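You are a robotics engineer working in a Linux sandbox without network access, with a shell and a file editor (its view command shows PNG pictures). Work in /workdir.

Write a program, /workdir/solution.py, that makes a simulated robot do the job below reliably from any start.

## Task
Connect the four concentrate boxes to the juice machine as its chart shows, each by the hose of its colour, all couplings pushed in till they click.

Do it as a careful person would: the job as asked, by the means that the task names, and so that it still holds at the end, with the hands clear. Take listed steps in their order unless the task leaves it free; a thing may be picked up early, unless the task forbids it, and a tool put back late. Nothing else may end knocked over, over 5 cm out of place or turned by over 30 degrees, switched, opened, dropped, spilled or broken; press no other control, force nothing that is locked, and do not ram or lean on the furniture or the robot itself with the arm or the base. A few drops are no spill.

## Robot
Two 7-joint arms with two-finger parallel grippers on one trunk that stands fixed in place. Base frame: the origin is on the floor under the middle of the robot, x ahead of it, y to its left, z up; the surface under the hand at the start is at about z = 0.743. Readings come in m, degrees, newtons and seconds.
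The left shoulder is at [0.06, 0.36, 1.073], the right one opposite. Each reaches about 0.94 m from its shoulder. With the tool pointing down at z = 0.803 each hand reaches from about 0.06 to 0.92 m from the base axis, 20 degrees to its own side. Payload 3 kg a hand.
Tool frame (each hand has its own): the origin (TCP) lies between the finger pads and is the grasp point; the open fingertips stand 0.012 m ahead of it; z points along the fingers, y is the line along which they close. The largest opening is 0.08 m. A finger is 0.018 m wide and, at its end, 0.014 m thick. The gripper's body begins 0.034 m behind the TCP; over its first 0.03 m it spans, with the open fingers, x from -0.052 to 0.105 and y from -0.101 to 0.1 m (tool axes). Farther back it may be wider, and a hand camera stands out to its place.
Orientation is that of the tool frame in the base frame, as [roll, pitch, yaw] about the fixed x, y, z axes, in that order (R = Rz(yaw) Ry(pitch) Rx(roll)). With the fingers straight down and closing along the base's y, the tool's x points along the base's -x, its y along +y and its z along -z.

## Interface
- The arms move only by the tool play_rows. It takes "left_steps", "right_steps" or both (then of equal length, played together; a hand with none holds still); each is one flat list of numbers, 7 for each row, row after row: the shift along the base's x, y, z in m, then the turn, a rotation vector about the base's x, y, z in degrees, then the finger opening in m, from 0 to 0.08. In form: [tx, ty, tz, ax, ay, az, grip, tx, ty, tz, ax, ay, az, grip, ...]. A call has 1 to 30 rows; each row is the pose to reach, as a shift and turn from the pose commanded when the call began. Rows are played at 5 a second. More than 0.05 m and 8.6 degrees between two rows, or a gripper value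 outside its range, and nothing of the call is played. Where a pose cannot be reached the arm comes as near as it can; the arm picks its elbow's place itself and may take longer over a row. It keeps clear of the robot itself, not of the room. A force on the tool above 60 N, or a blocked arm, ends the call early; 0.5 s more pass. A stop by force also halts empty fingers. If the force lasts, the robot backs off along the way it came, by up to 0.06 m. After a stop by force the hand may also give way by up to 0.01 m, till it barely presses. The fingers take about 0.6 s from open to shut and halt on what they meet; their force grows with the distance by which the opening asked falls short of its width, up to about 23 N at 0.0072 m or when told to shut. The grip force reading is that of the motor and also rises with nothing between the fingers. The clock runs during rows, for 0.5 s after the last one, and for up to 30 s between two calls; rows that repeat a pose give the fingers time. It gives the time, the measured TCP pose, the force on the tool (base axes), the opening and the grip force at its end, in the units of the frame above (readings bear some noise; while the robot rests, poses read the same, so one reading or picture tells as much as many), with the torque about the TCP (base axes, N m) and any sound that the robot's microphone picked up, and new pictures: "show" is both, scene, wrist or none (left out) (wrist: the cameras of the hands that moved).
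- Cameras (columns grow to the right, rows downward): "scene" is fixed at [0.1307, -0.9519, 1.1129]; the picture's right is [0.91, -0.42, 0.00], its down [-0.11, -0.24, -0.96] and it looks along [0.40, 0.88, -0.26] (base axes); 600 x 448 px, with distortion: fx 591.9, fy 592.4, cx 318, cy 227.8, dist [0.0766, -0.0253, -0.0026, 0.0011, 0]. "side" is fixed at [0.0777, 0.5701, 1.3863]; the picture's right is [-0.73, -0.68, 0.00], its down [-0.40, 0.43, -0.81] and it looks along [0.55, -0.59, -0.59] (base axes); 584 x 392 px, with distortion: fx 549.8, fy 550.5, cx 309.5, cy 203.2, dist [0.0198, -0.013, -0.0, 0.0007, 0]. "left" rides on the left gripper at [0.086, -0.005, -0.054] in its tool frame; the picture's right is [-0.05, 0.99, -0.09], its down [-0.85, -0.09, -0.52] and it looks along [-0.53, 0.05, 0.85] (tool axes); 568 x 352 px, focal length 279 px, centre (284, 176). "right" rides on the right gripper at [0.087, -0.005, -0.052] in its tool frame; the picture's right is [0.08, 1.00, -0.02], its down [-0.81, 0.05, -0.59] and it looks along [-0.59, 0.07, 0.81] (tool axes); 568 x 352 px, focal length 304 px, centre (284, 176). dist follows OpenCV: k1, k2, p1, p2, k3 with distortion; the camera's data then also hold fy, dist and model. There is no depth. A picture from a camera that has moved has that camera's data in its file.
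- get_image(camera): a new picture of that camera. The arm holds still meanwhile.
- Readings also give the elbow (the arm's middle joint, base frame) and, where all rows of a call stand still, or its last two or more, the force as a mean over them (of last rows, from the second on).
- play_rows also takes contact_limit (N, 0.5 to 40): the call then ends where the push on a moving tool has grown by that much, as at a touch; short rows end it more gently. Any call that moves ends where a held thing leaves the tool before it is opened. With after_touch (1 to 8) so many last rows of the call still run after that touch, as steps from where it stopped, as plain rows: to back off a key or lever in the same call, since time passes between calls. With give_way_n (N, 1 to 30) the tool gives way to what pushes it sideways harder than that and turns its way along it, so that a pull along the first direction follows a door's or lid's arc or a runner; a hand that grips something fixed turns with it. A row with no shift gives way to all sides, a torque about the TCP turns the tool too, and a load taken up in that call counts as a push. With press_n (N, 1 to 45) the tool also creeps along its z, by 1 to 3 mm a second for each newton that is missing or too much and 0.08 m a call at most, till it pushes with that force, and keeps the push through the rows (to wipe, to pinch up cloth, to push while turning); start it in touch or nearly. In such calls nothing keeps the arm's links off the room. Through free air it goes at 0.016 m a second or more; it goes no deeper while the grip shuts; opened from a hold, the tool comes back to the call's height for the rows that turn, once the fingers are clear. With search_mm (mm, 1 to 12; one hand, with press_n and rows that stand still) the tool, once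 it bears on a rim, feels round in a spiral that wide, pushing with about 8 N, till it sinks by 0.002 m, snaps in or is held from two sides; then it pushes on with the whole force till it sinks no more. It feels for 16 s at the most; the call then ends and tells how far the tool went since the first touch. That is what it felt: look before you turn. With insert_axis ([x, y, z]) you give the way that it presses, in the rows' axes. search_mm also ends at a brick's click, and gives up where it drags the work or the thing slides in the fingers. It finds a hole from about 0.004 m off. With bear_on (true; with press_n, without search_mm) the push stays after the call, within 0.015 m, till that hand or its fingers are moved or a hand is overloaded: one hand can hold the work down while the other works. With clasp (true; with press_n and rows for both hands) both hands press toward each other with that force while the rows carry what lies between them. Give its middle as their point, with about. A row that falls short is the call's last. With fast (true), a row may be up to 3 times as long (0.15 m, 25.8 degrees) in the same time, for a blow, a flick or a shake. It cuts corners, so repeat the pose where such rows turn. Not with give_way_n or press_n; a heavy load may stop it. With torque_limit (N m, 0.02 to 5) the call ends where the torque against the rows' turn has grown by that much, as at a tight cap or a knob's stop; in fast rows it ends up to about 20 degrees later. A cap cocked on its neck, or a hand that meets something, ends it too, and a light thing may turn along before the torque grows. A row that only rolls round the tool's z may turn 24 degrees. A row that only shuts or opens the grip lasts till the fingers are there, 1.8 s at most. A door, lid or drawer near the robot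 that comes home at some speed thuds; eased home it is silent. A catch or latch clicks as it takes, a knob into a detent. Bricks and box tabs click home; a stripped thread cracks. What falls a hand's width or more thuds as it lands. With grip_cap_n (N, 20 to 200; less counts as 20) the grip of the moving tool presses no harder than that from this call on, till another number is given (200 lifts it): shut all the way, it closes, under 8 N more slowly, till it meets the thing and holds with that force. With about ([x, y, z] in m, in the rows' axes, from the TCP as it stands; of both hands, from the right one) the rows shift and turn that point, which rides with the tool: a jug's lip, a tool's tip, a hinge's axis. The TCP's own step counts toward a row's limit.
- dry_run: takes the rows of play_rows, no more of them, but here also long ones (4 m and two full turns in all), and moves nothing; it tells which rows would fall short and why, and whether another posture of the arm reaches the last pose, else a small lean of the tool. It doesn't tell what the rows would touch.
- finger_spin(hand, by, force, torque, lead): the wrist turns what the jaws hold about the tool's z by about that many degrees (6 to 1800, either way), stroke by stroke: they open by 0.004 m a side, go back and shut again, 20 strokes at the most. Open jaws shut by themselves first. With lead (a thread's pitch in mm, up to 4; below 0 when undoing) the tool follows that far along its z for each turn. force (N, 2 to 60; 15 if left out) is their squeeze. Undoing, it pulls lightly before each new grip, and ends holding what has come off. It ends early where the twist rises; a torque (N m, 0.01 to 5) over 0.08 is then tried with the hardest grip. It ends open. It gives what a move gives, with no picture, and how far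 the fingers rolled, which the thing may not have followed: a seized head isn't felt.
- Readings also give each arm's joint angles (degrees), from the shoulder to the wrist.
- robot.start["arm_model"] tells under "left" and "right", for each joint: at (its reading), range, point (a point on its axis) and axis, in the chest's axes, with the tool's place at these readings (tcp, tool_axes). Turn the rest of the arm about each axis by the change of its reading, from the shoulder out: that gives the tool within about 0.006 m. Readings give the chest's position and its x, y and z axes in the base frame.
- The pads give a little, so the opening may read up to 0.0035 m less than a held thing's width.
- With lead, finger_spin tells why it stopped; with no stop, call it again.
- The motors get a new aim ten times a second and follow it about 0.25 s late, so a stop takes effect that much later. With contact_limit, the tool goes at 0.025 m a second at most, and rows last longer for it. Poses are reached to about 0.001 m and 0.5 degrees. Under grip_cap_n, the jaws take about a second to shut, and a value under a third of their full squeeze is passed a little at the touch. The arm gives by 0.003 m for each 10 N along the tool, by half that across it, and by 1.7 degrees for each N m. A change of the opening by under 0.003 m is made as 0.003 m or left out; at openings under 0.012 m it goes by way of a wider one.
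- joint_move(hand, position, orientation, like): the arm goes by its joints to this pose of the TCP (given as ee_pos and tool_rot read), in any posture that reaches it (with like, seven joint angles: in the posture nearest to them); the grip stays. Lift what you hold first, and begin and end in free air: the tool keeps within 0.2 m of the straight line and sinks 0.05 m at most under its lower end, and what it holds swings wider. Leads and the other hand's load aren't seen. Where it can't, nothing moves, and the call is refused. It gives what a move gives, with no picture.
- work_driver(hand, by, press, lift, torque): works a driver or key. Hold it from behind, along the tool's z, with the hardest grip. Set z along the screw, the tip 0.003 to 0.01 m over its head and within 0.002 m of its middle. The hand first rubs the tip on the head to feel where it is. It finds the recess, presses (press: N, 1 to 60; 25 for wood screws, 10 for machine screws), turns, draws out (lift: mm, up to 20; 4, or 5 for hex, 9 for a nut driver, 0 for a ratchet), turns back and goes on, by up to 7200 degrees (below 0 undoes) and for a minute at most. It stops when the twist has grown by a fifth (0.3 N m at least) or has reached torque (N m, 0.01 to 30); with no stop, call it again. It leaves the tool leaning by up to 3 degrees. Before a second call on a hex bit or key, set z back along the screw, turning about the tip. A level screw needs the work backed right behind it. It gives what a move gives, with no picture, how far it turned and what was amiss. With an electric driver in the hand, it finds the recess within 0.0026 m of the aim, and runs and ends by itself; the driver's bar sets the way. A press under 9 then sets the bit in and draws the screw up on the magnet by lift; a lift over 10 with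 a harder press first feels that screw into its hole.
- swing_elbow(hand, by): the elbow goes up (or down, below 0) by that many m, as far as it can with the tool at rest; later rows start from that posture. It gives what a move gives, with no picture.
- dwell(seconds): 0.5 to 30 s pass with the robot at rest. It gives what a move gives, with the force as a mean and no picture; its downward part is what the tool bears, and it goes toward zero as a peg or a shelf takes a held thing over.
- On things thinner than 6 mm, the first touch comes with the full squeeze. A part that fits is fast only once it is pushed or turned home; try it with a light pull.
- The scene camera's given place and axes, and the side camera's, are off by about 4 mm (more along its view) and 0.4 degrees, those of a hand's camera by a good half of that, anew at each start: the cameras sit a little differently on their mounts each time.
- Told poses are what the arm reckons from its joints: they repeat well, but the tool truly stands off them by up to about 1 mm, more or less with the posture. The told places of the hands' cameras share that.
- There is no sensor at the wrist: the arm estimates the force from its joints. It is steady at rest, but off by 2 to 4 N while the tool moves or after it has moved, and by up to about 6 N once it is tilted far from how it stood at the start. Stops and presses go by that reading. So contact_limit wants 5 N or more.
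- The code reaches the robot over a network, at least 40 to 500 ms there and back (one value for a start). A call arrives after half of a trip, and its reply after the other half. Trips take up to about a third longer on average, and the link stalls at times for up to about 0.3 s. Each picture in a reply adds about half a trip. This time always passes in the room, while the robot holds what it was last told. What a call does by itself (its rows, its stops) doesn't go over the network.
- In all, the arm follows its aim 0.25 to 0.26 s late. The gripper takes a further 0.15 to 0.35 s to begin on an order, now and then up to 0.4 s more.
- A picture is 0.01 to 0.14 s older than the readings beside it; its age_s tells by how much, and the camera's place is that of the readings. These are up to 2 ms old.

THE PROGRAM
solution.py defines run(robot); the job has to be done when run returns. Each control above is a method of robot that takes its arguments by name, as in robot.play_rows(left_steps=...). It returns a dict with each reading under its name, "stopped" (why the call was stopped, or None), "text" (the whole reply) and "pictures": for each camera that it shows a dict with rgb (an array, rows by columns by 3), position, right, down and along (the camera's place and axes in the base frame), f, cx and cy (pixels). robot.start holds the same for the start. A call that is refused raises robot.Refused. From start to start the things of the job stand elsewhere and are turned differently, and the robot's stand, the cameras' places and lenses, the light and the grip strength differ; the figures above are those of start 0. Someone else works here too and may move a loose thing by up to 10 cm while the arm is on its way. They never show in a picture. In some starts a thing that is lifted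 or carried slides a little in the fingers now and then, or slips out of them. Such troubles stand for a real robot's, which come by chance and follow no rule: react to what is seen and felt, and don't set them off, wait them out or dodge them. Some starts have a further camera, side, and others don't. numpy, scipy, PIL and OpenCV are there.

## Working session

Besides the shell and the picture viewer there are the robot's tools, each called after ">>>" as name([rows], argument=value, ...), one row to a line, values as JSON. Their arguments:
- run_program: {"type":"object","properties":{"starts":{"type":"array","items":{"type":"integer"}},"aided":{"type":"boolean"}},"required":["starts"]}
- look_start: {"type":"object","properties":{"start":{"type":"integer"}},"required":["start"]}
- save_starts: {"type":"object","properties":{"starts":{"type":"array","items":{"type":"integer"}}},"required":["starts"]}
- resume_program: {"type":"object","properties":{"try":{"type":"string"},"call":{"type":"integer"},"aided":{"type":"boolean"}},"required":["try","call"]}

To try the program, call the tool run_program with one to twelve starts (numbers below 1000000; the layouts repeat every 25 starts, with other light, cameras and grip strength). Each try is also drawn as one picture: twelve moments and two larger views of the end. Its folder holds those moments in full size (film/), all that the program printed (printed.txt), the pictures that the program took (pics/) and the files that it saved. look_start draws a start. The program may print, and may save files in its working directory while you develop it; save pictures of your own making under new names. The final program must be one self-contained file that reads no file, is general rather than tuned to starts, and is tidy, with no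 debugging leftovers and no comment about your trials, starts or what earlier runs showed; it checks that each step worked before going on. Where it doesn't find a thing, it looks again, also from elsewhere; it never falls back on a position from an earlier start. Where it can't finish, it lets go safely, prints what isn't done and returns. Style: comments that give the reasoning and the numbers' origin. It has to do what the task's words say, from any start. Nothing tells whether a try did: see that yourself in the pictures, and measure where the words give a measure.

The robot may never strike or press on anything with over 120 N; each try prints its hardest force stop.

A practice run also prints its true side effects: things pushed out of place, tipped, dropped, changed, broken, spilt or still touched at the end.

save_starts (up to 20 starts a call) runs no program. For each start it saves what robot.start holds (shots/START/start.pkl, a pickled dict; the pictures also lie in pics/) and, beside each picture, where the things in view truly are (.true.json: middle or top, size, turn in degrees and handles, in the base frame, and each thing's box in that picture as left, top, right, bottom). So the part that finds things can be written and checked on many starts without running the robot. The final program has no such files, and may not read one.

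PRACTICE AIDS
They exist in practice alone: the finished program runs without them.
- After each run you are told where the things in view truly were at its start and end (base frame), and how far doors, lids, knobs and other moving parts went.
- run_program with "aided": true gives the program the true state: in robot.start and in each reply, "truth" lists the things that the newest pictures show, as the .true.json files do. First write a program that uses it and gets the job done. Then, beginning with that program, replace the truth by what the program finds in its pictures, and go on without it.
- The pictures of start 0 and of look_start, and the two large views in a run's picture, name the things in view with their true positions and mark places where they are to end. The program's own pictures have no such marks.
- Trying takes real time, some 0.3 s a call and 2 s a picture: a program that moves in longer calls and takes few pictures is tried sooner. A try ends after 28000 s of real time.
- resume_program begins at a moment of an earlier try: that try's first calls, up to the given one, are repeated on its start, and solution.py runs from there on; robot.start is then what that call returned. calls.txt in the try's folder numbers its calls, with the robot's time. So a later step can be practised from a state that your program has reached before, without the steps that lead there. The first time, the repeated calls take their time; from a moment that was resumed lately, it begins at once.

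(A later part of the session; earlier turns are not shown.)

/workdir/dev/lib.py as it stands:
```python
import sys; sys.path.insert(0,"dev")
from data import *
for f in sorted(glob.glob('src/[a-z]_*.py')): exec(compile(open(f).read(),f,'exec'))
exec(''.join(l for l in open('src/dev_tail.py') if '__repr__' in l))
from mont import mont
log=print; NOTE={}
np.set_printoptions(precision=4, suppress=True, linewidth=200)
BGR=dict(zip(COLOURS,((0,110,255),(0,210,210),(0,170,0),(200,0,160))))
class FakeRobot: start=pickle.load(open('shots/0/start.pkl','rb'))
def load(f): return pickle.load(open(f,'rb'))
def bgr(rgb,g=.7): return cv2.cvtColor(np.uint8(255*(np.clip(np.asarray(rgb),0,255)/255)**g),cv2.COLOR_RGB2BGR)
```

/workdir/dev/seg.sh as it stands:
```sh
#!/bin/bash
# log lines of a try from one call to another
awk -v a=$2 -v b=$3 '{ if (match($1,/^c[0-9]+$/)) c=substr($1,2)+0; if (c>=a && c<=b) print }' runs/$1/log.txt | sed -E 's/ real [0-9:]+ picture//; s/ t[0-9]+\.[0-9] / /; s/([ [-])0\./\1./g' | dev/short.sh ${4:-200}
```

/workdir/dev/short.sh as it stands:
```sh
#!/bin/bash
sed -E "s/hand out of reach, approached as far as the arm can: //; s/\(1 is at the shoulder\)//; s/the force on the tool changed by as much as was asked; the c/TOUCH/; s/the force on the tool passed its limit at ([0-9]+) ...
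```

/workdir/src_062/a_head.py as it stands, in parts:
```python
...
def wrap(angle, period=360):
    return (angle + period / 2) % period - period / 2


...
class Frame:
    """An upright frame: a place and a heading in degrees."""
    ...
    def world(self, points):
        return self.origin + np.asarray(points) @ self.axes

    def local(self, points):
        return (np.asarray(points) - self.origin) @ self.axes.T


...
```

View /workdir/runs/062_start2007/film.png

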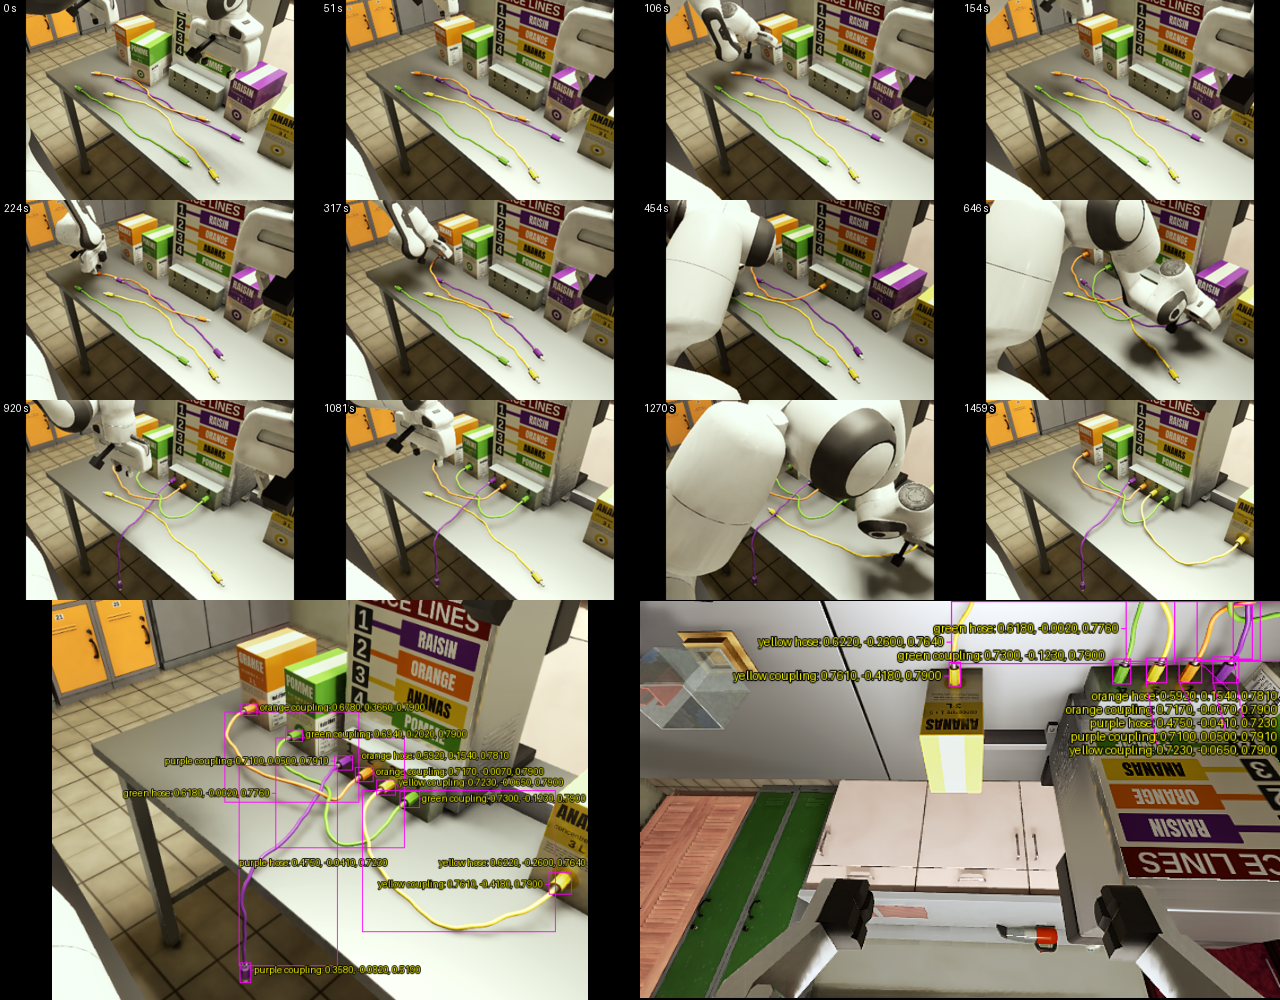

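```bash
cd /workdir && dev/seg.sh 062_start2007 180 212 220; cat dev/t28.py; ls runs/062_start2007 | grep -v pkl; ls runs/062_start2007/film
```

```text
 c180 r [-.1015 -.2116 .0927] -6 7 0 F [-.3,-1.0,.6] g .0172 J -12 10 24 3 {cl11} 
 c181 r [-.0689 -.2145 .0713] -6 30 0 F [-.6,-.9,-.7] g .0172 J -9 12 -9 2 {cl11} 
 c182 r [-.0671 -.2151 .0575] -6 30 0 F [.2,-1.5,1.0] g .0172 J -8 12 -10 2 {cl11} 
 c183 r [-.0484 -.2166 .0564] -6 30 0 F [-.9,-.9,-1.5] g .0172 J -8 11 -8 2 {cl7} TOUCH 
 c184 r [-.0413 -.226 .0631] -4 29 -3 F [-6.3,-.7,-5.4] g .0172 J -14 11 -4 3 {pr18,se6} ['went: [.0071,-.0089,.0069]']
 depth [ .0126 -.0085 .0066] False slack .0046
 c185 r [-.038 -.2279 .0568] -3 31 -0 F [1.6,.6,-9.1] g .0172 J -5 9 -8 0 
 depth [ .0161 -.0101 .0003] False slack .0001
 c186 r [-.0348 -.2289 .0566] -3 30 -0 F [-9.3,-3.4,-7.3] g .0172 J -5 9 -7 0 
 depth [ .0194 -.0107 .0001] False slack .0001
 c187 r [-.0311 -.2289 .0558] -2 31 0 F [-.8,-3.7,-5.1] g .0172 J -4 8 -7 0 ['heard: snap']
 depth [ .0231 -.0103 -.0007] True slack .0001
plug purple/box CLICK
 c188 r [-.032 -.2289 .0559] -2 31 -0 F [3.5,-1.3,-4.4] g .0172 J -4 8 -8 0 
 c189 r [-.0319 -.2288 .0561] -2 31 -0 F [-1.9,-1.2,.9] g .034 J -4 8 -8 0 
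 c190 r [-.0742 -.2252 .0868] -2 31 0 F [.7,-1.1,-.8] g .034 J -4 8 -10 0 {cl11} 
 c191 r [-.0741 -.2251 .0868] -2 31 -0 F [.8,-1.1,-.7] g .042 J -4 8 -10 0 
 c192 r [-.1202 -.2239 .3099] -2 0 0 F [-1.7,-1.9,-2.5] g .042 J -9 1 60 3 {cl7} 
 c193 l [-.2812 .2766 .4367] 0 -7 -0 F [-1.3,-1.0,-.9] g .08 J -23 -6 84 35 
 c193 r [-.2803 -.2651 .4368] -0 -7 0 F [-.7,-2.7,-2.8] g .08 J -10 -3 84 1 
 c194 p035_left
 c195 p036_right
 filled 1.00* .98* .00 .05 1.00* .56* .00 .58*
couplings yellow ['0.91 -.232 .234 120','0.83 -.244 -.302 -105','0.72 .054 .004 -180']
couplings purple ['0.85 -.138 .254 90','0.53 -.152 .154 105','0.51 -.152 -.014 -105']
NEXT purple/machine left (-.138 .242 .0205 h70 t30)
 c196 l [-.1482 .2123 .2501] 70 -0 0 F [-1.8,.1,-.8] g .08 J -18 2 50 95 
 c196 r [-.3897 -.4772 .4585] -0 -0 -0 F [-1.5,-3.5,-2.5] g .08 J -27 -15 83 -19 
 c197 p037_left
closer purple/machine ['0.89 -.138 .256 84']
GRIP right (-.139 .244 .0205 h74 t30)
 c198 r [-.1476 .216 .2507] 74 0 -0 F [-.8,-1.2,-1.4] g .0376 J 3 -2 66 -33 
 c198 l [-.2751 .617 .4591] -0 -0 -0 F [-1.7,-.3,-1.3] g .08 J -41 -28 89 4 
 c199 r [-.1392 .244 .0458] 74 30 0 F [-1.3,-.8,-1.6] g .0376 J 22 8 12 -51 {cl11} 
 c200 r [-.1392 .2435 .0208] 74 30 0 F [-.1,-2.4,.1] g .0376 J 22 8 11 -51 {cl7} 
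 c201 r [-.1394 .2435 .0205] 74 30 0 F [-.9,-2.0,1.1] g .0172 J 22 8 11 -51 
NOTE raised4
 c202 r [-.0693 .0868 .078 ] 0 22 -1 F [-.8,-1.6,.1] g .0172 J -21 6 17 30 {cl11} 
 c203 r [-.0589 .088 .0716] 0 30 -1 F [.6,-.3,.6] g .0172 J -26 5 8 34 {cl11} 
 c204 r [-.0576 .0867 .0615] 0 30 -0 F [-.2,.1,.3] g .0172 J -25 5 7 33 {cl11} 
 c205 r [-.0441 .0868 .0608] 0 30 -0 F [-1.2,-3.1,-1.2] g .0176 J -24 5 9 33 {cl7} TOUCH ['the right upper arm leant on something,up to 78 N','heard: pop,thud,thud,thud,thud']
 c206 r [-.0402 .0883 .0682] -0 30 1 F [-6.7,-1.2,.9] g .0172 J -23 5 9 32 {pr18,se6} ['went: [.0011,.0013,.0074]','heard: thud']
 depth [.0028 .0013 .0117] False slack .0000
 c207 r [-.0409 .089 .0671] -1 31 0 F [-17.7,-7.9,13.1] g .0172 J -25 5 9 34 MISS .005 
 depth [.0021 .0019 .0106] False slack .0050
 c208 r [-.0357 .0873 .0735] -2 27 3 F [-.6,-2.4,-1.1] g .0172 J -19 6 12 30 {pr18,se6} SANK; the comm ['went: [.0052,-.0009,.0062]']
 depth [.0073 .0003 .017 ] False slack .0000
 c209 r [-.0374 .0887 .0688] -0 31 0 F [-19.6,-11.2,17.5] g .0172 J -25 5 9 34 MISS .009 
 depth [.0056 .0017 .0123] False slack .0050
 c210 r [-.0331 .0873 .0585] 0 30 -0 F [5.1,-.4,3.8] g .0172 J -24 5 9 33 MISS .008 
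 depth [.0099 .0002 .002 ] False slack .0050
 c211 r [-.0305 .0875 .0581] -0 30 0 F [-4.2,-3.0,4.3] g .0172 J -23 5 10 33 
 depth [.0125 .0004 .0016] False slack .0050
 c212 r [-.0266 .0873 .0577] 0 30 -0 F [-1.8,-1.4,2.5] g .0172 J -23 5 10 33 ['heard: snap']
 depth [.0164 .0002 .0012] True slack .0050
plug purple/machine CLICK
# jumps of boxes between pictures that no push explains
from lib import *
import re
for d in sorted(sum((glob.glob('runs/%s_*'%r) for r in sys.argv[1:]),[])):
    last={}; ctx=[]; c=0
    for l in open(d+'/log.txt'):
        if l.startswith(('plan','GRIP','NEXT','plug')): ctx.append(' '.join(l.split()[:3 if l.startswith('plug') else 2])+('>' if '->' in l and l.startswith('GRIP') else ''))
        m=re.search(r'c(\d+) real \S+ picture (p\d+_\w+)',l)
        if not m: continue
        try: p=load(f'{d}/{m[2]}.pkl')
        except Exception: continue
        for t in p['truth'] or []:
            if 'concentrate' in t['name']:
                n=t['name'][:5]; col={'grape':'purple','apple':'green','orang':'orange','pinea':'yellow'}[n]
                if n in last:
                    t0,i,c0,k0=last[n]; dd=np.linalg.norm(np.subtract(t['centre'],t0['centre']))
                    if (dd>.02 or abs(t['tilt']-t0['tilt'])>3) and not any(x.startswith('plan') for x in ctx[i:]):
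                        print(d[5:],n,'c%s-%s'%(c0,m[1]),'t%d-%d'%(k0,p['state']['clock']),'%.3f'%dd,t0['yaw'],t['yaw'],t['tilt'],ctx[i:][-4:])
                last[n]=(t,len(ctx),m[1],p['state']['clock'])
calls.txt
film
film.png
log.txt
pics
printed.txt
solution.py
00_0s.png
01_51s.png
02_106s.png
03_154s.png
04_224s.png
05_317s.png
06_454s.png
07_646s.png
08_920s.png
09_1081s.png
10_1270s.png
11_1459s.png
```

```bash
cd /workdir && python dev/t28.py 026 034 037 046 052 060 2>&1 | awk '$5>0.05 || $8>3' | cut -c1-220; ls runs | grep -E '406|720|711'; sed -n 204,207p runs/062_start2007/calls.txt | cut -c1-400
```

```text
026_start406 grape c145-158 t524-582 0.036 -90.0 -98.0 61 ['GRIP right>', 'NEXT purple/box']
026_start509 grape c71-83 t249-306 0.017 -93.0 -95.0 8 ['GRIP right']
026_start509 grape c149-160 t492-540 0.007 -95.0 -95.0 5 ['GRIP right']
026_start509 grape c187-198 t595-641 0.013 -94.0 -95.0 8 ['GRIP right']
037_start406 grape c206-217 t765-813 0.207 -91.0 -42.0 0 ['GRIP left>']
046_start720 grape c269-281 t993-1042 0.125 -84.0 -81.0 0 ['GRIP right', 'plug yellow/box NONE']
060_start701 pinea c326-344 t1090-1150 0.056 -96.0 -111.0 0 ['GRIP right>', 'NEXT green/machine']
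025_start406
026_start406
027_start406
028_start406
029_start406
030_start406
034_start406
037_start406
043_start406
044_start406
045_start406
046_start711
046_start720
047_start720
048_start720
049_start406
050_start406
051_start406
052_start711
053_start711
054_start711
055_start711
056_start711
060_start711
204 710.0 s play_rows
205 711.9 s play_rows
206 729.1 s play_rows
207 731.1 s play_rows
```

```bash
cd /workdir && python dev/t28.py 019 025 026 034 037 046 052 060 2>&1 | cut -c1-150; grep -l 'leant' runs/*/log.txt | while read f; do echo $f; grep 'leant' $f | sed -E 's/^ *(c[0-9]+ t[0-9.]+ . \[[^]]*\]).*(the [a-z]* [a-z ]*leant[^N]*N).*/\1 \2/' | head -3; done; cat dev/tr.py
```

```text
019_start208 grape c170-182 t505-541 0.021 -88.0 -78.0 0 ['plug purple/machine CLICK', 'NEXT yellow/box']
019_start224 pinea c260-271 t771-784 0.027 -87.0 -90.0 0 []
019_start224 pinea c271-372 t784-1086 0.027 -90.0 -87.0 0 ['GRIP right', 'plug green/box CLICK', 'NEXT green/machine', 'GRIP left']
019_start315 pinea c239-251 t683-715 0.188 -92.0 -113.0 90 ['GRIP right>']
026_start406 grape c145-158 t524-582 0.036 -90.0 -98.0 61 ['GRIP right>', 'NEXT purple/box']
026_start415 pinea c216-232 t792-857 0.029 -81.0 -95.0 0 ['GRIP right>', 'NEXT purple/box']
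026_start509 grape c71-83 t249-306 0.017 -93.0 -95.0 8 ['GRIP right']
026_start509 grape c83-98 t306-351 0.016 -95.0 -94.0 0 ['plug purple/box NONE', 'NEXT purple/box']
026_start509 grape c149-160 t492-540 0.007 -95.0 -95.0 5 ['GRIP right']
026_start509 grape c160-166 t540-549 0.007 -95.0 -94.0 0 []
026_start509 grape c187-198 t595-641 0.013 -94.0 -95.0 8 ['GRIP right']
026_start509 grape c198-203 t641-648 0.012 -95.0 -95.0 0 []
034_start416 apple c358-395 t1432-1590 0.023 -96.0 -62.0 0 ['plug green/box CLICK', 'NEXT purple/box', 'GRIP right>', 'NEXT green/box']
034_start503 apple c1230-1256 t3899-3998 0.022 -89.0 -88.0 0 ['plug green/box NONE', 'NEXT green/machine', 'GRIP left']
034_start507 pinea c691-706 t2232-2284 0.037 -92.0 -98.0 0 ['GRIP right>', 'NEXT yellow/box']
034_start617 grape c107-163 t417-636 0.032 -86.0 -83.0 0 ['NEXT purple/machine', 'GRIP right', 'plug purple/machine CLICK', 'NEXT yellow/box']
037_start406 grape c206-217 t765-813 0.207 -91.0 -42.0 0 ['GRIP left>']
037_start514 pinea c327-344 t1248-1320 0.038 -90.0 -90.0 0 ['GRIP right']
037_start514 pinea c344-354 t1320-1346 0.021 -90.0 -98.0 0 []
037_start612 pinea c310-325 t1135-1189 0.027 -95.0 -109.0 0 ['GRIP right>', 'NEXT green/machine']
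046_start713 pinea c348-517 t1234-1841 0.025 -90.0 -116.0 0 ['GRIP left>', 'NEXT yellow/machine', 'GRIP right>', 'NEXT green/machine']
046_start720 grape c269-281 t993-1042 0.125 -84.0 -81.0 0 ['GRIP right', 'plug yellow/box NONE']
052_start713 pinea c564-578 t2044-2100 0.022 -128.0 -119.0 0 ['GRIP right>', 'NEXT green/machine']
052_start718 apple c193-210 t679-732 0.025 -97.0 -88.0 0 ['GRIP right>', 'NEXT purple/machine']
052_start805 grape c287-391 t1041-1402 0.023 -93.0 -92.0 0 ['NEXT green/box', 'GRIP right', 'plug green/box CLICK', 'NEXT green/machine']
052_start810 grape c744-762 t2968-3050 0.038 -88.0 -73.0 0 ['GRIP left>', 'NEXT yellow/machine']
052_start824 apple c455-471 t1612-1674 0.030 -86.0 -67.0 0 ['GRIP left>', 'NEXT green/box']
060_start701 pinea c326-344 t1090-1150 0.056 -96.0 -111.0 0 ['GRIP right>', 'NEXT green/machine']
060_start713 pinea c198-285 t691-1005 0.024 -92.0 -84.0 0 ['NEXT yellow/machine', 'GRIP right>', 'NEXT yellow/machine', 'GRIP right']
runs/062_start2007/log.txt
c205 t711.9 r [-0.0441  0.0868  0.0608] the right upper arm leant on something, up to 78 N
runs/062_start2008/log.txt
c502 t1795.6 l [0.0269 0.4984 0.0216] the left forearm leant on something, up to 28 N
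c503 t1797.1 l [0.0272 0.4983 0.0214] the left forearm leant on something, up to 32 N
c504 t1802.8 l [-0.0068  0.501   0.1236] the left forearm leant on something, up to 32 N
# python dev/tr.py RUNDIR words n1 n2 .. : true places (machine frame) of things in some pictures
from lib import *
for n in sys.argv[3:]:
    f=glob.glob('runs/%s/p%03d_*.pkl'%(sys.argv[1],int(n)))[0]; p=load(f); fr=Frame(*p['note']['machine'])
    print(n,[(t['name'][:10],*fr.local(t['centre']).round(3).tolist(),round(float(wrap(t['yaw']+90-fr.heading))),t['tilt']) for t in p['truth'] if 'yaw' in t and any(w in t['name'] for w in sys.argv[2].split(','))])
```

```bash
cd /workdir && cat > dev/t31.py <<'EOF'
# pose of the inner boxes (machine frame) late in each aided try, and just before big jumps
from lib import *
import re
ev={'026_start406':145,'037_start406':206,'046_start720':269,'052_start711':None}
for d in sorted(sum((glob.glob('runs/%s_*'%r) for r in sys.argv[1:]),[])):
    out={}
    for l in open(d+'/log.txt'):
        m=re.search(r'c(\d+) real \S+ picture (p\d+_\w+)',l)
        if not m: continue
        if ev.get(d[5:]) and int(m[1])>ev[d[5:]]: break
        try: p=load(f'{d}/{m[2]}.pkl')
        except Exception: continue
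        if not p['note'].get('machine'): continue
        fr=Frame(*p['note']['machine'])
        for t in p['truth'] or []:
            if t['name'][:5] in('grape','apple') and t['tilt']<3:
                c=fr.local(t['centre']); h=wrap(t['yaw']+90-fr.heading); s=np.sign(c[1])
                k=Frame(c,h).world([.08,-s*.0525,0])
                out[t['name'][:5]]='c%s corner %.3f %.3f h%d'%(m[1],k[0],k[1],h)
    print(d[5:],'EVENT' if d[5:] in ev else '     ',out.get('grape'),'|',out.get('apple'))
EOF
python dev/t31.py 026 037 046 052 060
```

```text
026_start401       c341 corner 0.137 -0.174 h1 | c361 corner 0.162 0.176 h0
026_start406 EVENT c145 corner 0.162 -0.199 h1 | c145 corner 0.154 0.255 h1
026_start413       c392 corner 0.159 -0.209 h0 | c392 corner 0.159 0.178 h0
026_start415       c320 corner 0.132 -0.159 h2 | c286 corner 0.157 0.216 h0
026_start416       c597 corner 0.160 -0.192 h-1 | c583 corner 0.070 0.167 h-67
026_start502       c240 corner 0.159 -0.212 h0 | c221 corner 0.156 0.214 h0
026_start503       c260 corner 0.128 -0.155 h3 | c356 corner 0.159 0.191 h1
026_start504       c270 corner 0.158 -0.193 h0 | c250 corner 0.151 0.195 h11
026_start507       c322 corner 0.156 -0.183 h0 | c302 corner 0.157 0.180 h1
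026_start509       c509 corner 0.157 -0.184 h0 | c460 corner 0.158 0.177 h0
026_start511       c235 corner 0.137 -0.165 h0 | c217 corner 0.134 0.165 h0
026_start514       c522 corner 0.154 -0.202 h0 | c500 corner 0.157 0.176 h0
037_start406 EVENT c206 corner 0.162 -0.200 h0 | c206 corner 0.154 0.257 h1
037_start503       c381 corner 0.138 -0.157 h1 | c381 corner 0.158 0.191 h0
037_start507       c266 corner 0.156 -0.180 h0 | c244 corner 0.157 0.180 h1
037_start514       c546 corner 0.155 -0.204 h0 | c474 corner 0.157 0.178 h8
037_start608       c349 corner 0.159 -0.181 h0 | c314 corner 0.133 0.164 h2
037_start612       c339 corner 0.160 -0.243 h0 | c290 corner 0.156 0.190 h0
046_start700       c293 corner 0.161 -0.189 h0 | c293 corner 0.137 0.159 h0
046_start701       c687 corner 0.128 -0.174 h-7 | c617 corner 0.147 0.177 h1
046_start702       c221 corner 0.165 -0.207 h0 | c203 corner 0.157 0.219 h0
046_start704       c387 corner 0.160 -0.198 h0 | c364 corner 0.157 0.188 h4
046_start711       c235 corner 0.136 -0.162 h1 | c235 corner 0.130 0.171 h-1
046_start713       c517 corner 0.161 -0.210 h-1 | c606 corner 0.161 0.176 h0
046_start715       c368 corner 0.138 -0.157 h4 | c389 corner 0.159 0.224 h2
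046_start718       c331 corner 0.154 -0.195 h0 | c331 corner 0.133 0.169 h-3
046_start719       c250 corner 0.159 -0.226 h0 | c198 corner 0.133 0.177 h-3
046_start720 EVENT c269 corner 0.161 -0.180 h0 | c246 corner 0.159 0.207 h0
046_start721       c311 corner 0.158 -0.190 h0 | c288 corner 0.155 0.198 h2
046_start723       c396 corner 0.159 -0.250 h0 | c324 corner 0.155 0.184 h4
052_start701       c416 corner 0.123 -0.173 h5 | c390 corner 0.153 0.176 h0
052_start711 EVENT c131 corner 0.136 -0.163 h0 | c251 corner 0.131 0.172 h-3
052_start713       c578 corner 0.161 -0.209 h-13 | c602 corner 0.152 0.175 h0
052_start718       c264 corner 0.147 -0.195 h0 | c304 corner 0.131 0.175 h11
052_start723       c404 corner 0.159 -0.233 h0 | c337 corner 0.158 0.180 h0
052_start803       c348 corner 0.136 -0.161 h-1 | c387 corner 0.157 0.186 h0
052_start805       c391 corner 0.133 -0.191 h0 | c373 corner 0.130 0.160 h-5
052_start806       c382 corner 0.150 -0.205 h1 | c382 corner 0.151 0.245 h1
052_start808       c381 corner 0.128 -0.166 h3 | c381 corner 0.136 0.168 h3
052_start810       c838 corner 0.153 -0.184 h0 | c838 corner 0.131 0.159 h0
052_start816       c353 corner 0.159 -0.189 h-1 | c353 corner 0.133 0.158 h0
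052_start824       c533 corner 0.153 -0.222 h1 | c547 corner 0.159 0.187 h3
060_start701       c344 corner 0.130 -0.164 h3 | c310 corner 0.153 0.180 h0
060_start711       c299 corner 0.136 -0.162 h2 | c276 corner 0.129 0.167 h-11
060_start713       c430 corner 0.160 -0.207 h0 | c430 corner 0.161 0.176 h0
060_start723       c264 corner 0.161 -0.234 h0 | c217 corner 0.158 0.180 h0
060_start803       c445 corner 0.134 -0.160 h4 | c378 corner 0.162 0.185 h0
060_start805       c314 corner 0.157 -0.179 h0 | c287 corner 0.132 0.177 h4
060_start810       c248 corner 0.134 -0.156 h0 | c302 corner 0.135 0.161 h0
060_start824       c315 corner 0.158 -0.223 h1 | c268 corner 0.158 0.180 h0
```

```bash
cd /workdir && grep -n -B3 -A16 'rock' src_052/g_job.py | head -70; dev/seg.sh 052_start711 116 146 170; for n in 19 20 21 22 23 24 25 26 27 28; do python dev/tr.py 052_start711 grape $n; done; python -c "import mujoco" 2>&1 | tail -1
```

```text
164-    return arms.heard["snap"] > clicks
165-
166-
167:def stays_in(arms, hand, heading, rock):
168-    """Try a plugged coupling with a light pull. Rocking it from side to side meanwhile walks its box
169-    about 2 mm off the rail, so that it isn't left jammed against it."""
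170-    pops, pulled = arms.heard["pop"], loaded(arms, hand, direction(heading), -5)
171-    arms.move(hand, pulled)
172:    for aside in (0.012, -0.009, 0) if rock else ():
173-        at = pulled.at + turned(np.array([-0.0015, aside]), heading)
174-        arms.move(hand, Pose(at, pulled.heading + 0.7 * swing(aside), pulled.tilt), step=0.003, contact_limit=25)
175-    return arms.heard["pop"] == pops
176-
177-
178-def plug(bench, end, grip):
179-    """Plug a held end in and let go, or else put it down: a search in vain leaves it askew in the fingers."""
180-    arms, hand, hole, box = bench.arms, grip.hand, bench.hole(end), bench.boxes[end.colour]
181-    slack = max(hind_corner(box.origin, box.heading)[1], 0) if end.goal == "box" else 0.0
182-    aim, half_in = next(bench.aims[end]), end in bench.half_in
183-    bench.clicked.discard(end)
184-    if not ((half_in or carry(arms, hand, hole, aim)) and push_in(arms, hand, hole, slack, aim)):
185-        log('plug', end, 'NONE')  #dev
186-        # In the middle of the table: taken all the way back, it could shove its hose over the edge.
187-        at = np.array([-0.18, arms.pose(hand).at[1], HEX_WIDTH / 2 + PLUG_GRIP[2]])
188-        set_down(arms, hand, [Pose(at, 60 * bench.side(end), PLUG_TILT), grip.pose.at_height(at[2])], 0.085)
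--
193-        bench.place_box(end.colour, Frame(hole.world([min(x - NIPPLE_LENGTH, slack), y, 0]), hole.heading))
194-    else:
195-        bench.port_error += 0.7 * y  # the nipple's play makes a single reading a little unsure
196:    if stays_in(arms, hand, hole.heading, rock=end.goal == "box" and not half_in):
197-        bench.clicked.add(end)
198-    else: log('NOTE popped')  #dev
199-    arms.grip(hand, OPENING)
200-    # Where the fingers have slid forward, the gripper touches the face: it backs off before it rises.
201-    arms.feel(hand, arms.pose(hand).shifted(0.03 * UP - 0.04 * direction(hole.heading)))
202-    return end in bench.clicked
203-
204-
205-def best_grip(bench, end):
206-    return plug_grip(bench, end) or freeing_grip(bench, end)
207-
208-
209-def next_move(bench):
210-    """The end to work on next and the grip for it. A hose that is begun gets finished. Otherwise the
211-    hindmost comes first, to which plugged hoses would bar the way; once a hand has room behind all,
212-    one that could fall off the table does. The box's end leads and draws the hose after it, where
 c116 r [-.1681 -.3714 .2499] -70 0 -0 F [.0,-.5,-.1] g .0416 J -17 2 52 64 
 c116 l [-.3923 .5739 .4536] -0 -0 -0 F [-.8,.0,2.3] g .0799 J -20 -10 82 -18 
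 c117 r [-.1663 -.3762 .0382] -70 5 0 F [1.3,1.2,1.2] g .0416 J -17 11 23 60 {cl11} 
 c118 r [-.1656 -.3764 .0132] -70 5 0 F [.4,.7,-.4] g .0416 J -15 12 21 60 {cl7} 
 c119 r [-.1656 -.376 .0132] -70 5 0 F [2.1,.0,-.4] g .0175 J -15 12 21 59 ['IN -1 -5']
 c120 r [-.1387 -.372 .0932] -49 -0 0 F [-.1,-.5,-.8] g .0172 J -11 9 35 38 {cl11} ['IN -1 -6']
 c121 r [-.136 -.3762 .0388] -49 5 -0 F [.3,.1,-.8] g .0172 J -12 8 24 41 {cl11} ['IN -0 -6']
 c122 r [-.1367 -.3759 .0145] -49 5 -0 F [1.9,-.3,-.5] g .0172 J -11 9 22 40 {cl7} ['IN -1 -6']
 c123 r [-.1368 -.3759 .0146] -49 5 0 F [1.8,-.7,-1.9] g .0422 J -11 9 21 41 
 c124 r [-.1402 -.3721 .31 ] -49 0 -0 F [.6,.7,-1.5] g .0422 J -14 2 61 43 {cl11} 
 c125 l [-.2818 .2762 .4363] 0 -7 0 F [-1.5,-.8,-.7] g .0799 J 3 2 84 12 
 c125 r [-.2807 -.2647 .4368] -0 -7 0 F [.2,.7,.8] g .0799 J -7 0 85 9 
 c126 p024_left
 c127 p025_right
 filled .97* 1.00* .00 .00 .00 .00 .00 .00
couplings yellow ['0.96 -.272 .334 105','0.90 -.190 -.226 -75','0.73 .056 .002 -180']
couplings purple ['0.87 -.178 .166 90','0.85 -.140 -.386 -60','0.58 -.188 .118 90']
couplings green ['0.91 -.250 .140 60','0.83 -.264 -.378 -60','0.54 -.348 -.112 -120']
NEXT purple/box right (-.146 -.376 .0155 h-60 t30)
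 c128 r [-.1608 -.3496 .2502] -60 -0 0 F [2.3,.1,-1.2] g .0799 J -10 2 52 57 
 c128 l [-.3915 .5721 .4545] -0 -1 0 F [-.9,1.7,-.2] g .0799 J -19 -11 82 -18 
 c129 p026_right
closer purple/box ['0.88 -.142 -.387 -66']
 c130 r [-.1946 -.2177 .2499] 0 0 -0 F [.9,2.1,-.8] g .0799 J -1 0 50 12 
 c130 l [-.392 .5734 .4534] 0 -0 -0 F [.2,1.3,1.1] g .0799 J -20 -10 82 -18 
 c131 p027_right
socket .94 [((-.0005),(0.0005))]
GRIP right (-.147 -.376 .0155 h-66 t30)
 c132 r [-.159 -.349 .2496] -66 0 0 F [.1,-.7,.1] g .0337 J -9 1 52 63 
 c132 l [-.3922 .5734 .4534] 0 -0 -0 F [-.6,1.2,.6] g .0799 J -20 -10 82 -18 
 c133 r [-.1468 -.3757 .0407] -66 30 0 F [.0,.6,-1.9] g .0337 J -38 -19 13 93 {cl11} 
 c134 r [-.1468 -.3771 .0158] -66 30 0 F [2.5,-.3,-1.3] g .0337 J -37 -18 11 94 {cl7} 
 c135 r [-.1468 -.3771 .0158] -66 30 0 F [2.8,-.3,-1.1] g .0175 J -37 -18 11 94 ['IN 10 -7']
 c136 r [-.0832 -.2176 .0712] -0 30 0 F [-1.2,.1,1.1] g .0175 J -13 -15 -5 29 {cl11} ['IN 10 -7']
 c137 r [-.0815 -.2192 .0574] 0 30 -0 F [-.5,1.5,-2.2] g .0175 J -13 -15 -7 29 {cl11} ['IN 9 -8']
 c138 r [-.0618 -.2182 .0568] 0 30 -0 F [-.7,2.1,-2.1] g .0175 J -11 -15 -5 28 {cl7} TOUCH ['IN 10 -7']
 c139 r [-.051 -.2161 .057 ] 0 29 -1 F [-.2,2.2,-4.8] g .0175 J -10 -15 -2 27 {pr18,se6} SANK; the comm ['went: [.0106,.0019,.0]','IN 10 -7']
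 depth [.016 .0024 .0005] False slack .0020
 c140 r [-.0494 -.2154 .0564] -1 30 -0 F [-7.8,-.7,1.2] g .0175 J -11 -14 -3 29 ['IN 10 -8']
 depth [ .0176 .0031 -.0001] False slack .0020
 c141 r [-.0467 -.2187 .0567] 1 29 -0 F [-3.1,-.4,-1.0] g .0175 J -8 -15 -1 25 OVER60 ['IN 10 -7']
 depth [ .0203 -.0002 .0002] False slack .0020
 c142 r [-.0455 -.2172 .0561] -0 30 0 F [-4.9,-2.1,.4] g .0175 J -10 -14 -3 27 ['heard: snap','IN 9 -7']
 depth [ .0215 .0013 -.0004] True slack .0020
plug purple/box CLICK
 c143 r [-.0455 -.2172 .0562] 0 30 0 F [4.4,1.2,-3.1] g .0175 J -10 -14 -3 26 ['IN 9 -7']
 c144 r [-.0484 -.2115 .056 ] -3 31 -0 F [11.5,-8.5,-2.2] g .0175 J -14 -12 -3 30 MISS .006 {cl25} ['IN 10 -7']
 c145 r [-.051 -.218 .0561] 2 30 0 F [8.7,6.2,-4.2] g .0175 J -8 -15 -4 25 MISS .009 {cl25} ['IN 10 -7']
 c146 r [-.0511 -.217 .0562] 0 30 0 F [7.7,5.5,-5.4] g .0175 J -10 -14 -4 26 {cl25} ['IN 10 -7']
19 []
20 [('grape conc', 0.056, -0.216, 0.095, 0, 0)]
21 []
22 []
23 [('grape conc', 0.056, -0.216, 0.095, 0, 0)]
24 []
25 []
26 [('grape conc', 0.056, -0.216, 0.095, 0, 0)]
27 [('grape conc', 0.056, -0.216, 0.095, 0, 0)]
28 []
```

```bash
cd /workdir && dev/seg.sh 052_start711 147 175 170 | grep -v '^ c1[0-9][0-9] l'; for r in 053 054 055 056; do echo == $r; head -c 1500 runs/${r}_start711/printed.txt; tail -25 runs/${r}_start711/solution.py | sed -n '/^def run/,$p' | cut -c1-200; done
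```

```text
 c147 r [-.0511 -.217 .0563] 1 30 -0 F [.2,1.1,-3.4] g .0343 J -10 -14 -4 26 
 c148 r [-.0937 -.2197 .086 ] 0 30 -0 F [.0,.8,-3.3] g .0343 J -14 -14 -6 27 {cl11} 
 c149 r [-.0937 -.2196 .0859] 0 30 -0 F [.3,.9,-2.7] g .0343 J -14 -14 -6 27 
 c150 r [-.1236 -.22 .3102] -0 -0 -0 F [-.6,-.6,-2.3] g .0343 J 5 -1 63 11 {cl11} 
 c151 r [-.2813 -.2643 .4375] 0 -7 0 F [-1.8,-1.0,-1.0] g .0799 J 3 2 84 7 
 c152 p028_left
 c153 p029_right
 filled .98* 1.00* .00 .00 .00 .00 .00 1.00*
couplings yellow ['0.95 -.272 .334 105','0.88 -.190 -.226 -75','0.71 .054 .002 -180']
couplings purple ['0.92 -.172 .172 75','0.58 -.202 .084 90','0.55 -.056 -.222 -180']
couplings green ['0.91 -.250 .140 60','0.84 -.264 -.378 -60','0.53 -.348 -.112 -120']
 hold .42 + .89 at 0 skew 0 of 52
NEXT purple/machine left (-.172 .172 .0202 h-105 t5) -> (-.292 .192 .0202 h-82 t5)
 c154 r [-.3916 -.527 .4539] -0 -0 0 F [.0,2.7,-1.3] g .0799 J -15 -8 81 -21 
 c155 p030_left
closer purple/machine ['0.93 -.175 .172 78']
 hold .15 + 1.15 at 0 skew 0 of 52
GRIP left (-.175 .172 .0132 h-102 t5) -> (-.295 .192 .0132 h-79 t5)
 c156 r [-.3923 -.5266 .4538] 0 0 -0 F [2.3,.1,-1.5] g .0799 J -15 -8 81 -21 
 c165 r [-.2813 -.2651 .4365] -0 -7 -0 F [.1,-1.0,-1.6] g .0799 J 6 2 84 7 
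 c166 p031_left
 c167 p032_right
 filled .97* 1.00* .00 .00 .00 .00 .00 1.00*
couplings yellow ['0.94 -.272 .334 105','0.89 -.190 -.226 -75','0.73 .056 .002 -180']
couplings purple ['0.87 -.328 .168 150','0.56 -.156 .018 90','0.55 -.056 -.222 -180']
couplings green ['0.92 -.250 .140 60','0.83 -.264 -.378 -60','0.52 -.280 -.340 120']
NEXT purple/machine right (-.318 .162 .0155 h150 t30)
 c168 r [-.2915 .1469 .28 ] 150 -0 0 F [-.2,-1.0,-.3] g .0799 J 25 -10 62 -95 
 c169 r [-.2911 .1459 .2496] 150 -0 0 F [.5,-.1,-1.4] g .0799 J 25 -11 59 -95 
 c170 p033_right
closer purple/machine ['0.91 -.331 .177 144']
GRIP right (-.321 .170 .0155 h134 t30)
 c171 r [-.3005 .1487 .2506] 134 -0 0 F [-.4,-.6,-1.3] g .0376 J 23 -10 58 -79 
 c172 r [-.3216 .1701 .0404] 134 30 -0 F [.1,-2.4,.9] g .0376 J 36 3 35 -99 {cl11} 
 c173 r [-.321 .17 .0153] 134 30 0 F [1.3,-1.0,.4] g .0376 J 35 2 34 -99 {cl7} 
 c174 r [-.3211 .17 .0153] 134 30 0 F [1.4,-1.1,.6] g .0188 J 35 2 34 -99 ['IN 11 -5']
 c175 r [-.1502 .1018 .1005] 31 0 0 F [-.3,1.3,-2.1] g .0188 J -1 1 51 4 {cl11} ['IN 11 -5']
== 053
('purple couplin', [-0.025, 0.0875, 0.0518], -108.0, 85)
('purple couplin', [0.225, -0.2295, 0.2168], 12.0, 17)
('apple concentr', [0.053, 0.2275, 0.0948], -93.0, 0)
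('orange concent', [0.063, 0.3755, 0.0948], -86.0, 0)
('grape concentr', [0.237, -0.2205, 0.1148], -79.0, 109)
def run(robot):
    b = resumed(robot, ORIGIN, HEADING); arms = b.arms
    r = robot.get_image(camera='scene')
    for s in state(arms, r): print(s)
ORIGIN,HEADING=[0.792, -0.0235, 0.7462],0.0
== 054
[('purple', [-0.029, 0.0875, 0.0528], -119.0, 83), ('purple', [-0.041, -0.2165, 0.0488], 171.0, 91), ('grape ', [0.052, -0.2155, 0.0948], -89.0, 0)]
[{'name': 'grape concentrate box', 'centre': [0.844, -0.239, 0.841], 'size': [0.105, 0.16, 0.19], 'yaw': -89.0, 'tilt': 0, 'foot_top_z': [0.746, 0.936]}]
640.5 [('purple', [-0.028, 0.0865, 0.0528], -121.0, 81), ('purple', [0.212, -0.2165, 0.2198], -8.0, 14), ('grape ', [0.23, -0.2235, 0.1178], -98.0, 106)]
657.4 [('purple', [-0.028, 0.0865, 0.0528], -111.0, 82), ('purple', [0.219, -0.2165, 0.2188], -8.0, 17), ('grape ', [0.232, -0.2235, 0.1168], -98.0, 108)]
664.1 [('purple', [-0.027, 0.0875, 0.0528], -111.0, 81), ('purple', [0.231, -0.2155, 0.2158], -9.0, 21), ('grape ', [0.237, -0.2235, 0.1128], -97.0, 112)]
def run(robot):
    b = resumed(robot, ORIGIN, HEADING); arms = b.arms; arms.opening['right']=0
    r = robot.get_image(camera='scene')
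    print(state(arms, r)); print([t for t in r['truth'] if 'grape' in t['name']])
    for k in range(3):
        arms.move('right', hold=11, press_n=18, search_mm=6, insert_axis=[1,0,0])
        print(arms.last['clock'], state(arms, arms.last))
ORIGIN,HEADING=[0.792, -0.0235, 0.7462],0.0
== 055
wait 624.1 [(-0.163, -0.056, 0.023, None, None), (-0.029, 0.088, 0.053, -119.0, 83), (-0.041, -0.216, 0.049, 171.0, 91), (0.052, -0.216, 0.095, -89.0, 0)] [ 1.2  1.6 -1.4] []
search 723.3 [(-0.162, -0.056, 0.022, None, None), (-0.025, 0.088, 0.052, -115.0, 85), (-0.041, -0.216, 0.049, 172.0, 91), (0.052, -0.216, 0.095, -89.0, 0)] [-1.2  0.9 -1.8] []
def run(robot):
    b = resumed(robot, ORIGIN, HEADING); arms = b.arms; arms.opening['right']=0
    r = robot.get_image(camera='scene'); old=None
    def show(tag):
        nonlocal old
        s=state(arms, arms.last)
        if s[2:]!=old: print(tag, arms.last['clock'], s, arms.force('right'), [l for l in arms.last['text'].split('\n') if 'heard' in l])
        old=s[2:]
        return len(s)<4 or s[-1][-1]>20
    for k in range(30):
        arms.move('right', hold=1)
        if show('wait'): return
    for k in range(10):
        arms.move('right', hold=4, press_n=8, insert_axis=[1,0,0])
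        if show('press'): return
    p=arms.pose('right').shifted([.002,0,0])
    for k in range(40):
        arms.move('right', p.shifted(.006*k/40*np.array([0,np.cos(k),np.sin(k)])))
        if show('spiral %d'%k): return
    arms.move('right', p.shifted([-.002,0,0]))
    for k in range(2):
        arms.move('right', hold=11, press_n=18, search_mm=6, insert_axis=[1,0,0])
        if show('search'): return
ORIGIN,HEADING=[0.792, -0.0235, 0.7462],0.0
== 056
search 640.5 [(-0.162, -0.056, 0.023, None, None), (-0.027, 0.086, 0.053, -116.0, 83), (-0.041, -0.216, 0.049, 171.0, 91), (0.052, -0.216, 0.095, -89.0, 0)] [-11.   -2.4  -0.4] [0.4 1.6 0. ] None ['the right tool went since the first touch: [0.0016, -0.0009, -0.0002]']
search 648.6 [(-0.162, -0.056, 0.023, None, None), (-0.027, 0.086, 0.053, -114.0, 83), (-0.041, -0.216, 0.049, 171.0, 91), (0.052, -0.216, 0.095, -89.0, 0)] [-3.2  0.5 -3.2] [-2.5  2.4  2.2] stopped in row 11 (right hand): it sank and bears again, or is held from two sides; the commanded pose is now the measured one ['the right tool went since the first touch: [0.0001, 0.0001, -0.0001]']
def run(robot):
    b = resumed(robot, ORIGIN, HEADING); arms = b.arms; arms.opening['right']=0
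    r = robot.get_image(camera='scene'); old=None
    def show(tag):
        s=state(arms, arms.last)
        print(tag, arms.last['clock'], s, arms.force('right'), arms.force('left'), arms.last['stopped'], [l for l in arms.last['text'].split('\n') if 'heard' in l or 'went' in l])
        return len(s)<4 or s[-1][-1]>20
    arms.move('right', hold=11, press_n=18, search_mm=3, insert_axis=[1,0,0])
    if show('search'): return
    arms.move('right', hold=11, press_n=18, search_mm=6, insert_axis=[1,0,0])
    if show('search'): return
ORIGIN,HEADING=[0.792, -0.0235, 0.7462],0.0
```

```bash
cd /workdir && dev/seg.sh 046_start720 268 284 190 | grep -v '^ c2[0-9][0-9] l'; for n in 46 47 48 49 50 51 52 53; do python dev/tr.py 046_start720 grape,pinea $n; done; for r in 047 048; do echo == $r; head -c 1200 runs/${r}_start720/printed.txt; done;  dev/seg.sh 037_start406 205 218 190
```

```text
 c268 r [-.1766 -.4915 .2507] 11 -0 0 F [-.5,-1.4,.0] g .08 J 5 -1 54 -17 
 c269 p050_right
socket .97 [((-.0025),(-.002))]
GRIP right (-.163 -.327 .0155 h-90 t30)
 c270 r [-.1626 -.2964 .2497] -90 0 0 F [.4,-.1,-.9] g .0344 J 1 0 55 100 
 c271 r [-.1631 -.3277 .0406] -90 30 -0 F [-.4,-.3,.3] g .0344 J -24 -15 44 118 {cl11} 
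 c272 r [-.1632 -.327 .0156] -90 30 0 F [-.3,-.3,1.8] g .0344 J -36 1 41 109 {cl7} 
 c273 r [-.1632 -.327 .0156] -90 30 0 F [-.2,-.2,1.9] g .0171 J -36 1 41 109 ['IN 12 -7']
 c274 r [-.1491 -.3618 .0984] -54 -0 -1 F [-.1,.2,-1.3] g .0171 J -18 16 41 47 {cl11} OVER156['IN 12 -8']
plug yellow/box NONE
 c275 r [-.1631 -.2969 .0999] -90 -0 0 F [-.7,-.7,-.9] g .0171 J -24 21 40 86 {cl11} ['IN 12 -7']
 c276 r [-.1634 -.3231 .0495] -90 25 1 F [.1,-2.5,.8] g .0171 J -37 5 40 104 {cl11} TOUCH ['IN 12 -8']
 c277 r [-.1639 -.3231 .0497] -90 25 1 F [-3.6,-4.3,2.5] g .0341 J -37 5 41 104 
 c278 r [-.163 -.2971 .3098] -90 1 -0 F [-.9,-.5,-1.8] g .0341 J -30 9 64 94 {cl11} 
 c279 r [-.2623 -.2651 .4747] 0 17 -0 F [-.6,.2,-1.6] g .0795 J -26 -14 60 24 
 untwist right [-26.8 -14.4]
 c280 r [-.2623 -.265 .4746] -0 17 0 F [.4,-1.0,.7] g .0795 J 0 -5 59 19 
 c281 p051_left
 c282 p052_right
boxes .89 h83 .079 .456 0 | .92 h134 .080 .258 1 | .96 h330 -.039 -.199 3 | .91 h102 .070 -.444 11
 c283 r [-.2817 -.2654 .4379] 0 -7 0 F [.9,-.6,.2] g .0795 J -1 1 84 14 
 c284 p053_left
46 []
47 []
48 []
49 [('grape conc', 0.08, -0.231, 0.095, 0, 0), ('pineapple ', 0.068, -0.446, 0.095, 10, 0)]
50 [('pineapple ', 0.068, -0.446, 0.095, 10, 0), ('grape conc', 0.08, -0.231, 0.095, 0, 0)]
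51 [('grape conc', -0.041, -0.2, 0.095, 2, 0)]
52 [('grape conc', -0.041, -0.2, 0.095, 2, 0)]
53 [('grape conc', -0.041, -0.2, 0.095, 2, 0)]
== 047
start 1011.1 [-0.2, -0.2, 1.9] None [([0.0802, -0.2313, 0.0948], -84.0, 0)] []
lift 1013.0 [0.8, -0.4, -2.0] None [([0.0802, -0.2313, 0.0948], -84.0, 0)] []
up 1016.7 [1.4, -0.1, -1.9] None [([0.0802, -0.2313, 0.0948], -84.0, 0)] []
1 1019.3 [1.0, 0.4, -0.7] None [([0.0802, -0.2313, 0.0948], -84.0, 0)] []
2 1021.4 [-0.6, -0.2, 0.2] None [([0.0802, -0.2313, 0.0948], -84.0, 0)] []
3 1023.6 [0.5, -0.3, -1.1] None [([0.0802, -0.2313, 0.0948], -84.0, 0)] []
4 1025.8 [-0.9, 0.5, -1.0] None [([0.0802, -0.2313, 0.0948], -84.0, 0)] []
5 1028.0 [0.4, 0.7, -1.7] None [([0.0802, -0.2313, 0.0948], -84.0, 0)] []
dwell 1049.0 [0.4, 0.7, -1.9] None [([0.0802, -0.2313, 0.0948], -84.0, 0)] []
== 048
True
carry 1027.3 [-1.0, -1.7, -0.2] None [([0.0802, -0.2313, 0.0948], -84.0, 0)] []
clock: 1027.3
left_ee_pos: [0.4003, 0.5502, 1.1995]
left_tool_rot: [-179.9, 0.2, -173.4]
left_force: [0.4, -1.7, 0.8]
left_torque: [0.29, 0.19, -0.3]
left_finger_gap: 0.0798
left_grasp_force: 0.1
left_joint angles: [12.4, -37.4, -31.2, 129.3, -18.3, 84.1, -4.8]
left_elbow: [-0.064, 0.4312, 1.3668]
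right_ee_pos: [0.7833, -0.3418, 0.7943]
right_tool_rot: [-180.0, 29.8, -162.6]
right_force: [-1.0, -1.7, -0.2]
right_torque: [-0.14, -0.04, 0.3]
right_finger_gap: 0.0171
right_grasp_force: 0.1
right_joint angles: [-8.7, 47.6, 12.5, 103.0, 17.2, 1.8, -37.1]
right_elbow: [0.3472, -0.3858, 1.2259]
right
 c205 l [-.1571 -.0452 .2503] -75 -0 -0 F [1.6,.5,-.4] g .08 J 9 -4 58 -34 
 c205 r [-.3168 -.551 .4555] 0 -0 0 F [.9,-.9,.3] g .08 J -38 -25 87 -3 
 c206 p035_left
closer orange/machine ['0.92 -.161 -.049 -78']
 hold 1.25 + 1.91 at 0 skew 0 of 52
 hold 1.36 + 1.45 at 8 skew 20 of 52
GRIP left (-.181 .028 .0132 h-52 t5) -> (-.151 .008 .0132 h-66 t5)
 c207 l [-.1839 .0325 .2492] -52 -0 0 F [2.5,-.4,-.1] g .0459 J 5 -1 53 -17 
 c207 r [-.3166 -.551 .4551] 0 -0 0 F [.5,-.1,.7] g .08 J -38 -25 87 -3 
 c208 l [-.1804 .0276 .0391] -52 5 -0 F [4.8,-1.9,1.3] g .0459 J 4 -2 21 -18 {cl11} 
 c209 l [-.1805 .0285 .0129] -52 5 -0 F [.5,-1.4,1.0] g .0459 J 4 -2 18 -18 {cl7} 
 c210 l [-.1807 .0286 .0129] -52 5 -0 F [.5,-1.3,1.1] g .0056 J 4 -2 18 -18 
 c211 l [-.1523 .0126 .1135] -66 -0 0 F [1.5,.2,-2.0] g .0056 J 6 -5 39 -29 {cl11} 
 c212 l [-.1508 .0082 .0381] -66 5 -0 F [1.8,.1,-.3] g .0056 J 7 -4 26 -31 {cl11} 
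 c213 l [-.1506 .0079 .0152] -66 5 0 F [1.8,-.8,.3] g .0056 J 7 -4 24 -31 {cl7} 
 c214 l [-.1507 .0079 .0152] -66 5 -0 F [1.4,-1.5,.1] g .0459 J 7 -4 24 -31 
 c215 l [-.1528 .0123 .3093] -66 0 0 F [2.5,.3,-1.2] g .0462 J 9 -2 62 -31 {cl11} 
 c216 l [-.28 .2744 .4369] 0 -7 -0 F [2.9,.0,-1.2] g .08 J -3 0 85 11 
 c216 r [-.2811 -.2665 .4367] -0 -7 -0 F [1.1,-.9,-.2] g .08 J -19 -6 85 22 
 c217 p036_left
 c218 p037_right
 filled .00 .77* .00 .00 .00 .00 .89* 1.00*
couplings yellow ['0.88 -.200 .276 75','0.88 -.220 -.280 -75','0.54 -.250 -.014 75']
couplings green ['0.90 -.236 -.384 -90','0.74 -.306 .170 105','0.54 -.242 -.344 90']
couplings orange ['0.74 -.110 -.064 -75','0.51 -.116 -.022 -60','0.51 -.172 .116 -90']
 rake 3.52 left (-.086 -.064 .0148 h0 t12) rake -> (-.126 -.064 .0148 h0 t12)
 hold 1.23 + 1.01 at 0 skew 0 of 52
NEXT orange/machine left (-.110 -.064 .0154 h-75 t30) -> (-.170 -.064 .0154 h-86 t30)
```

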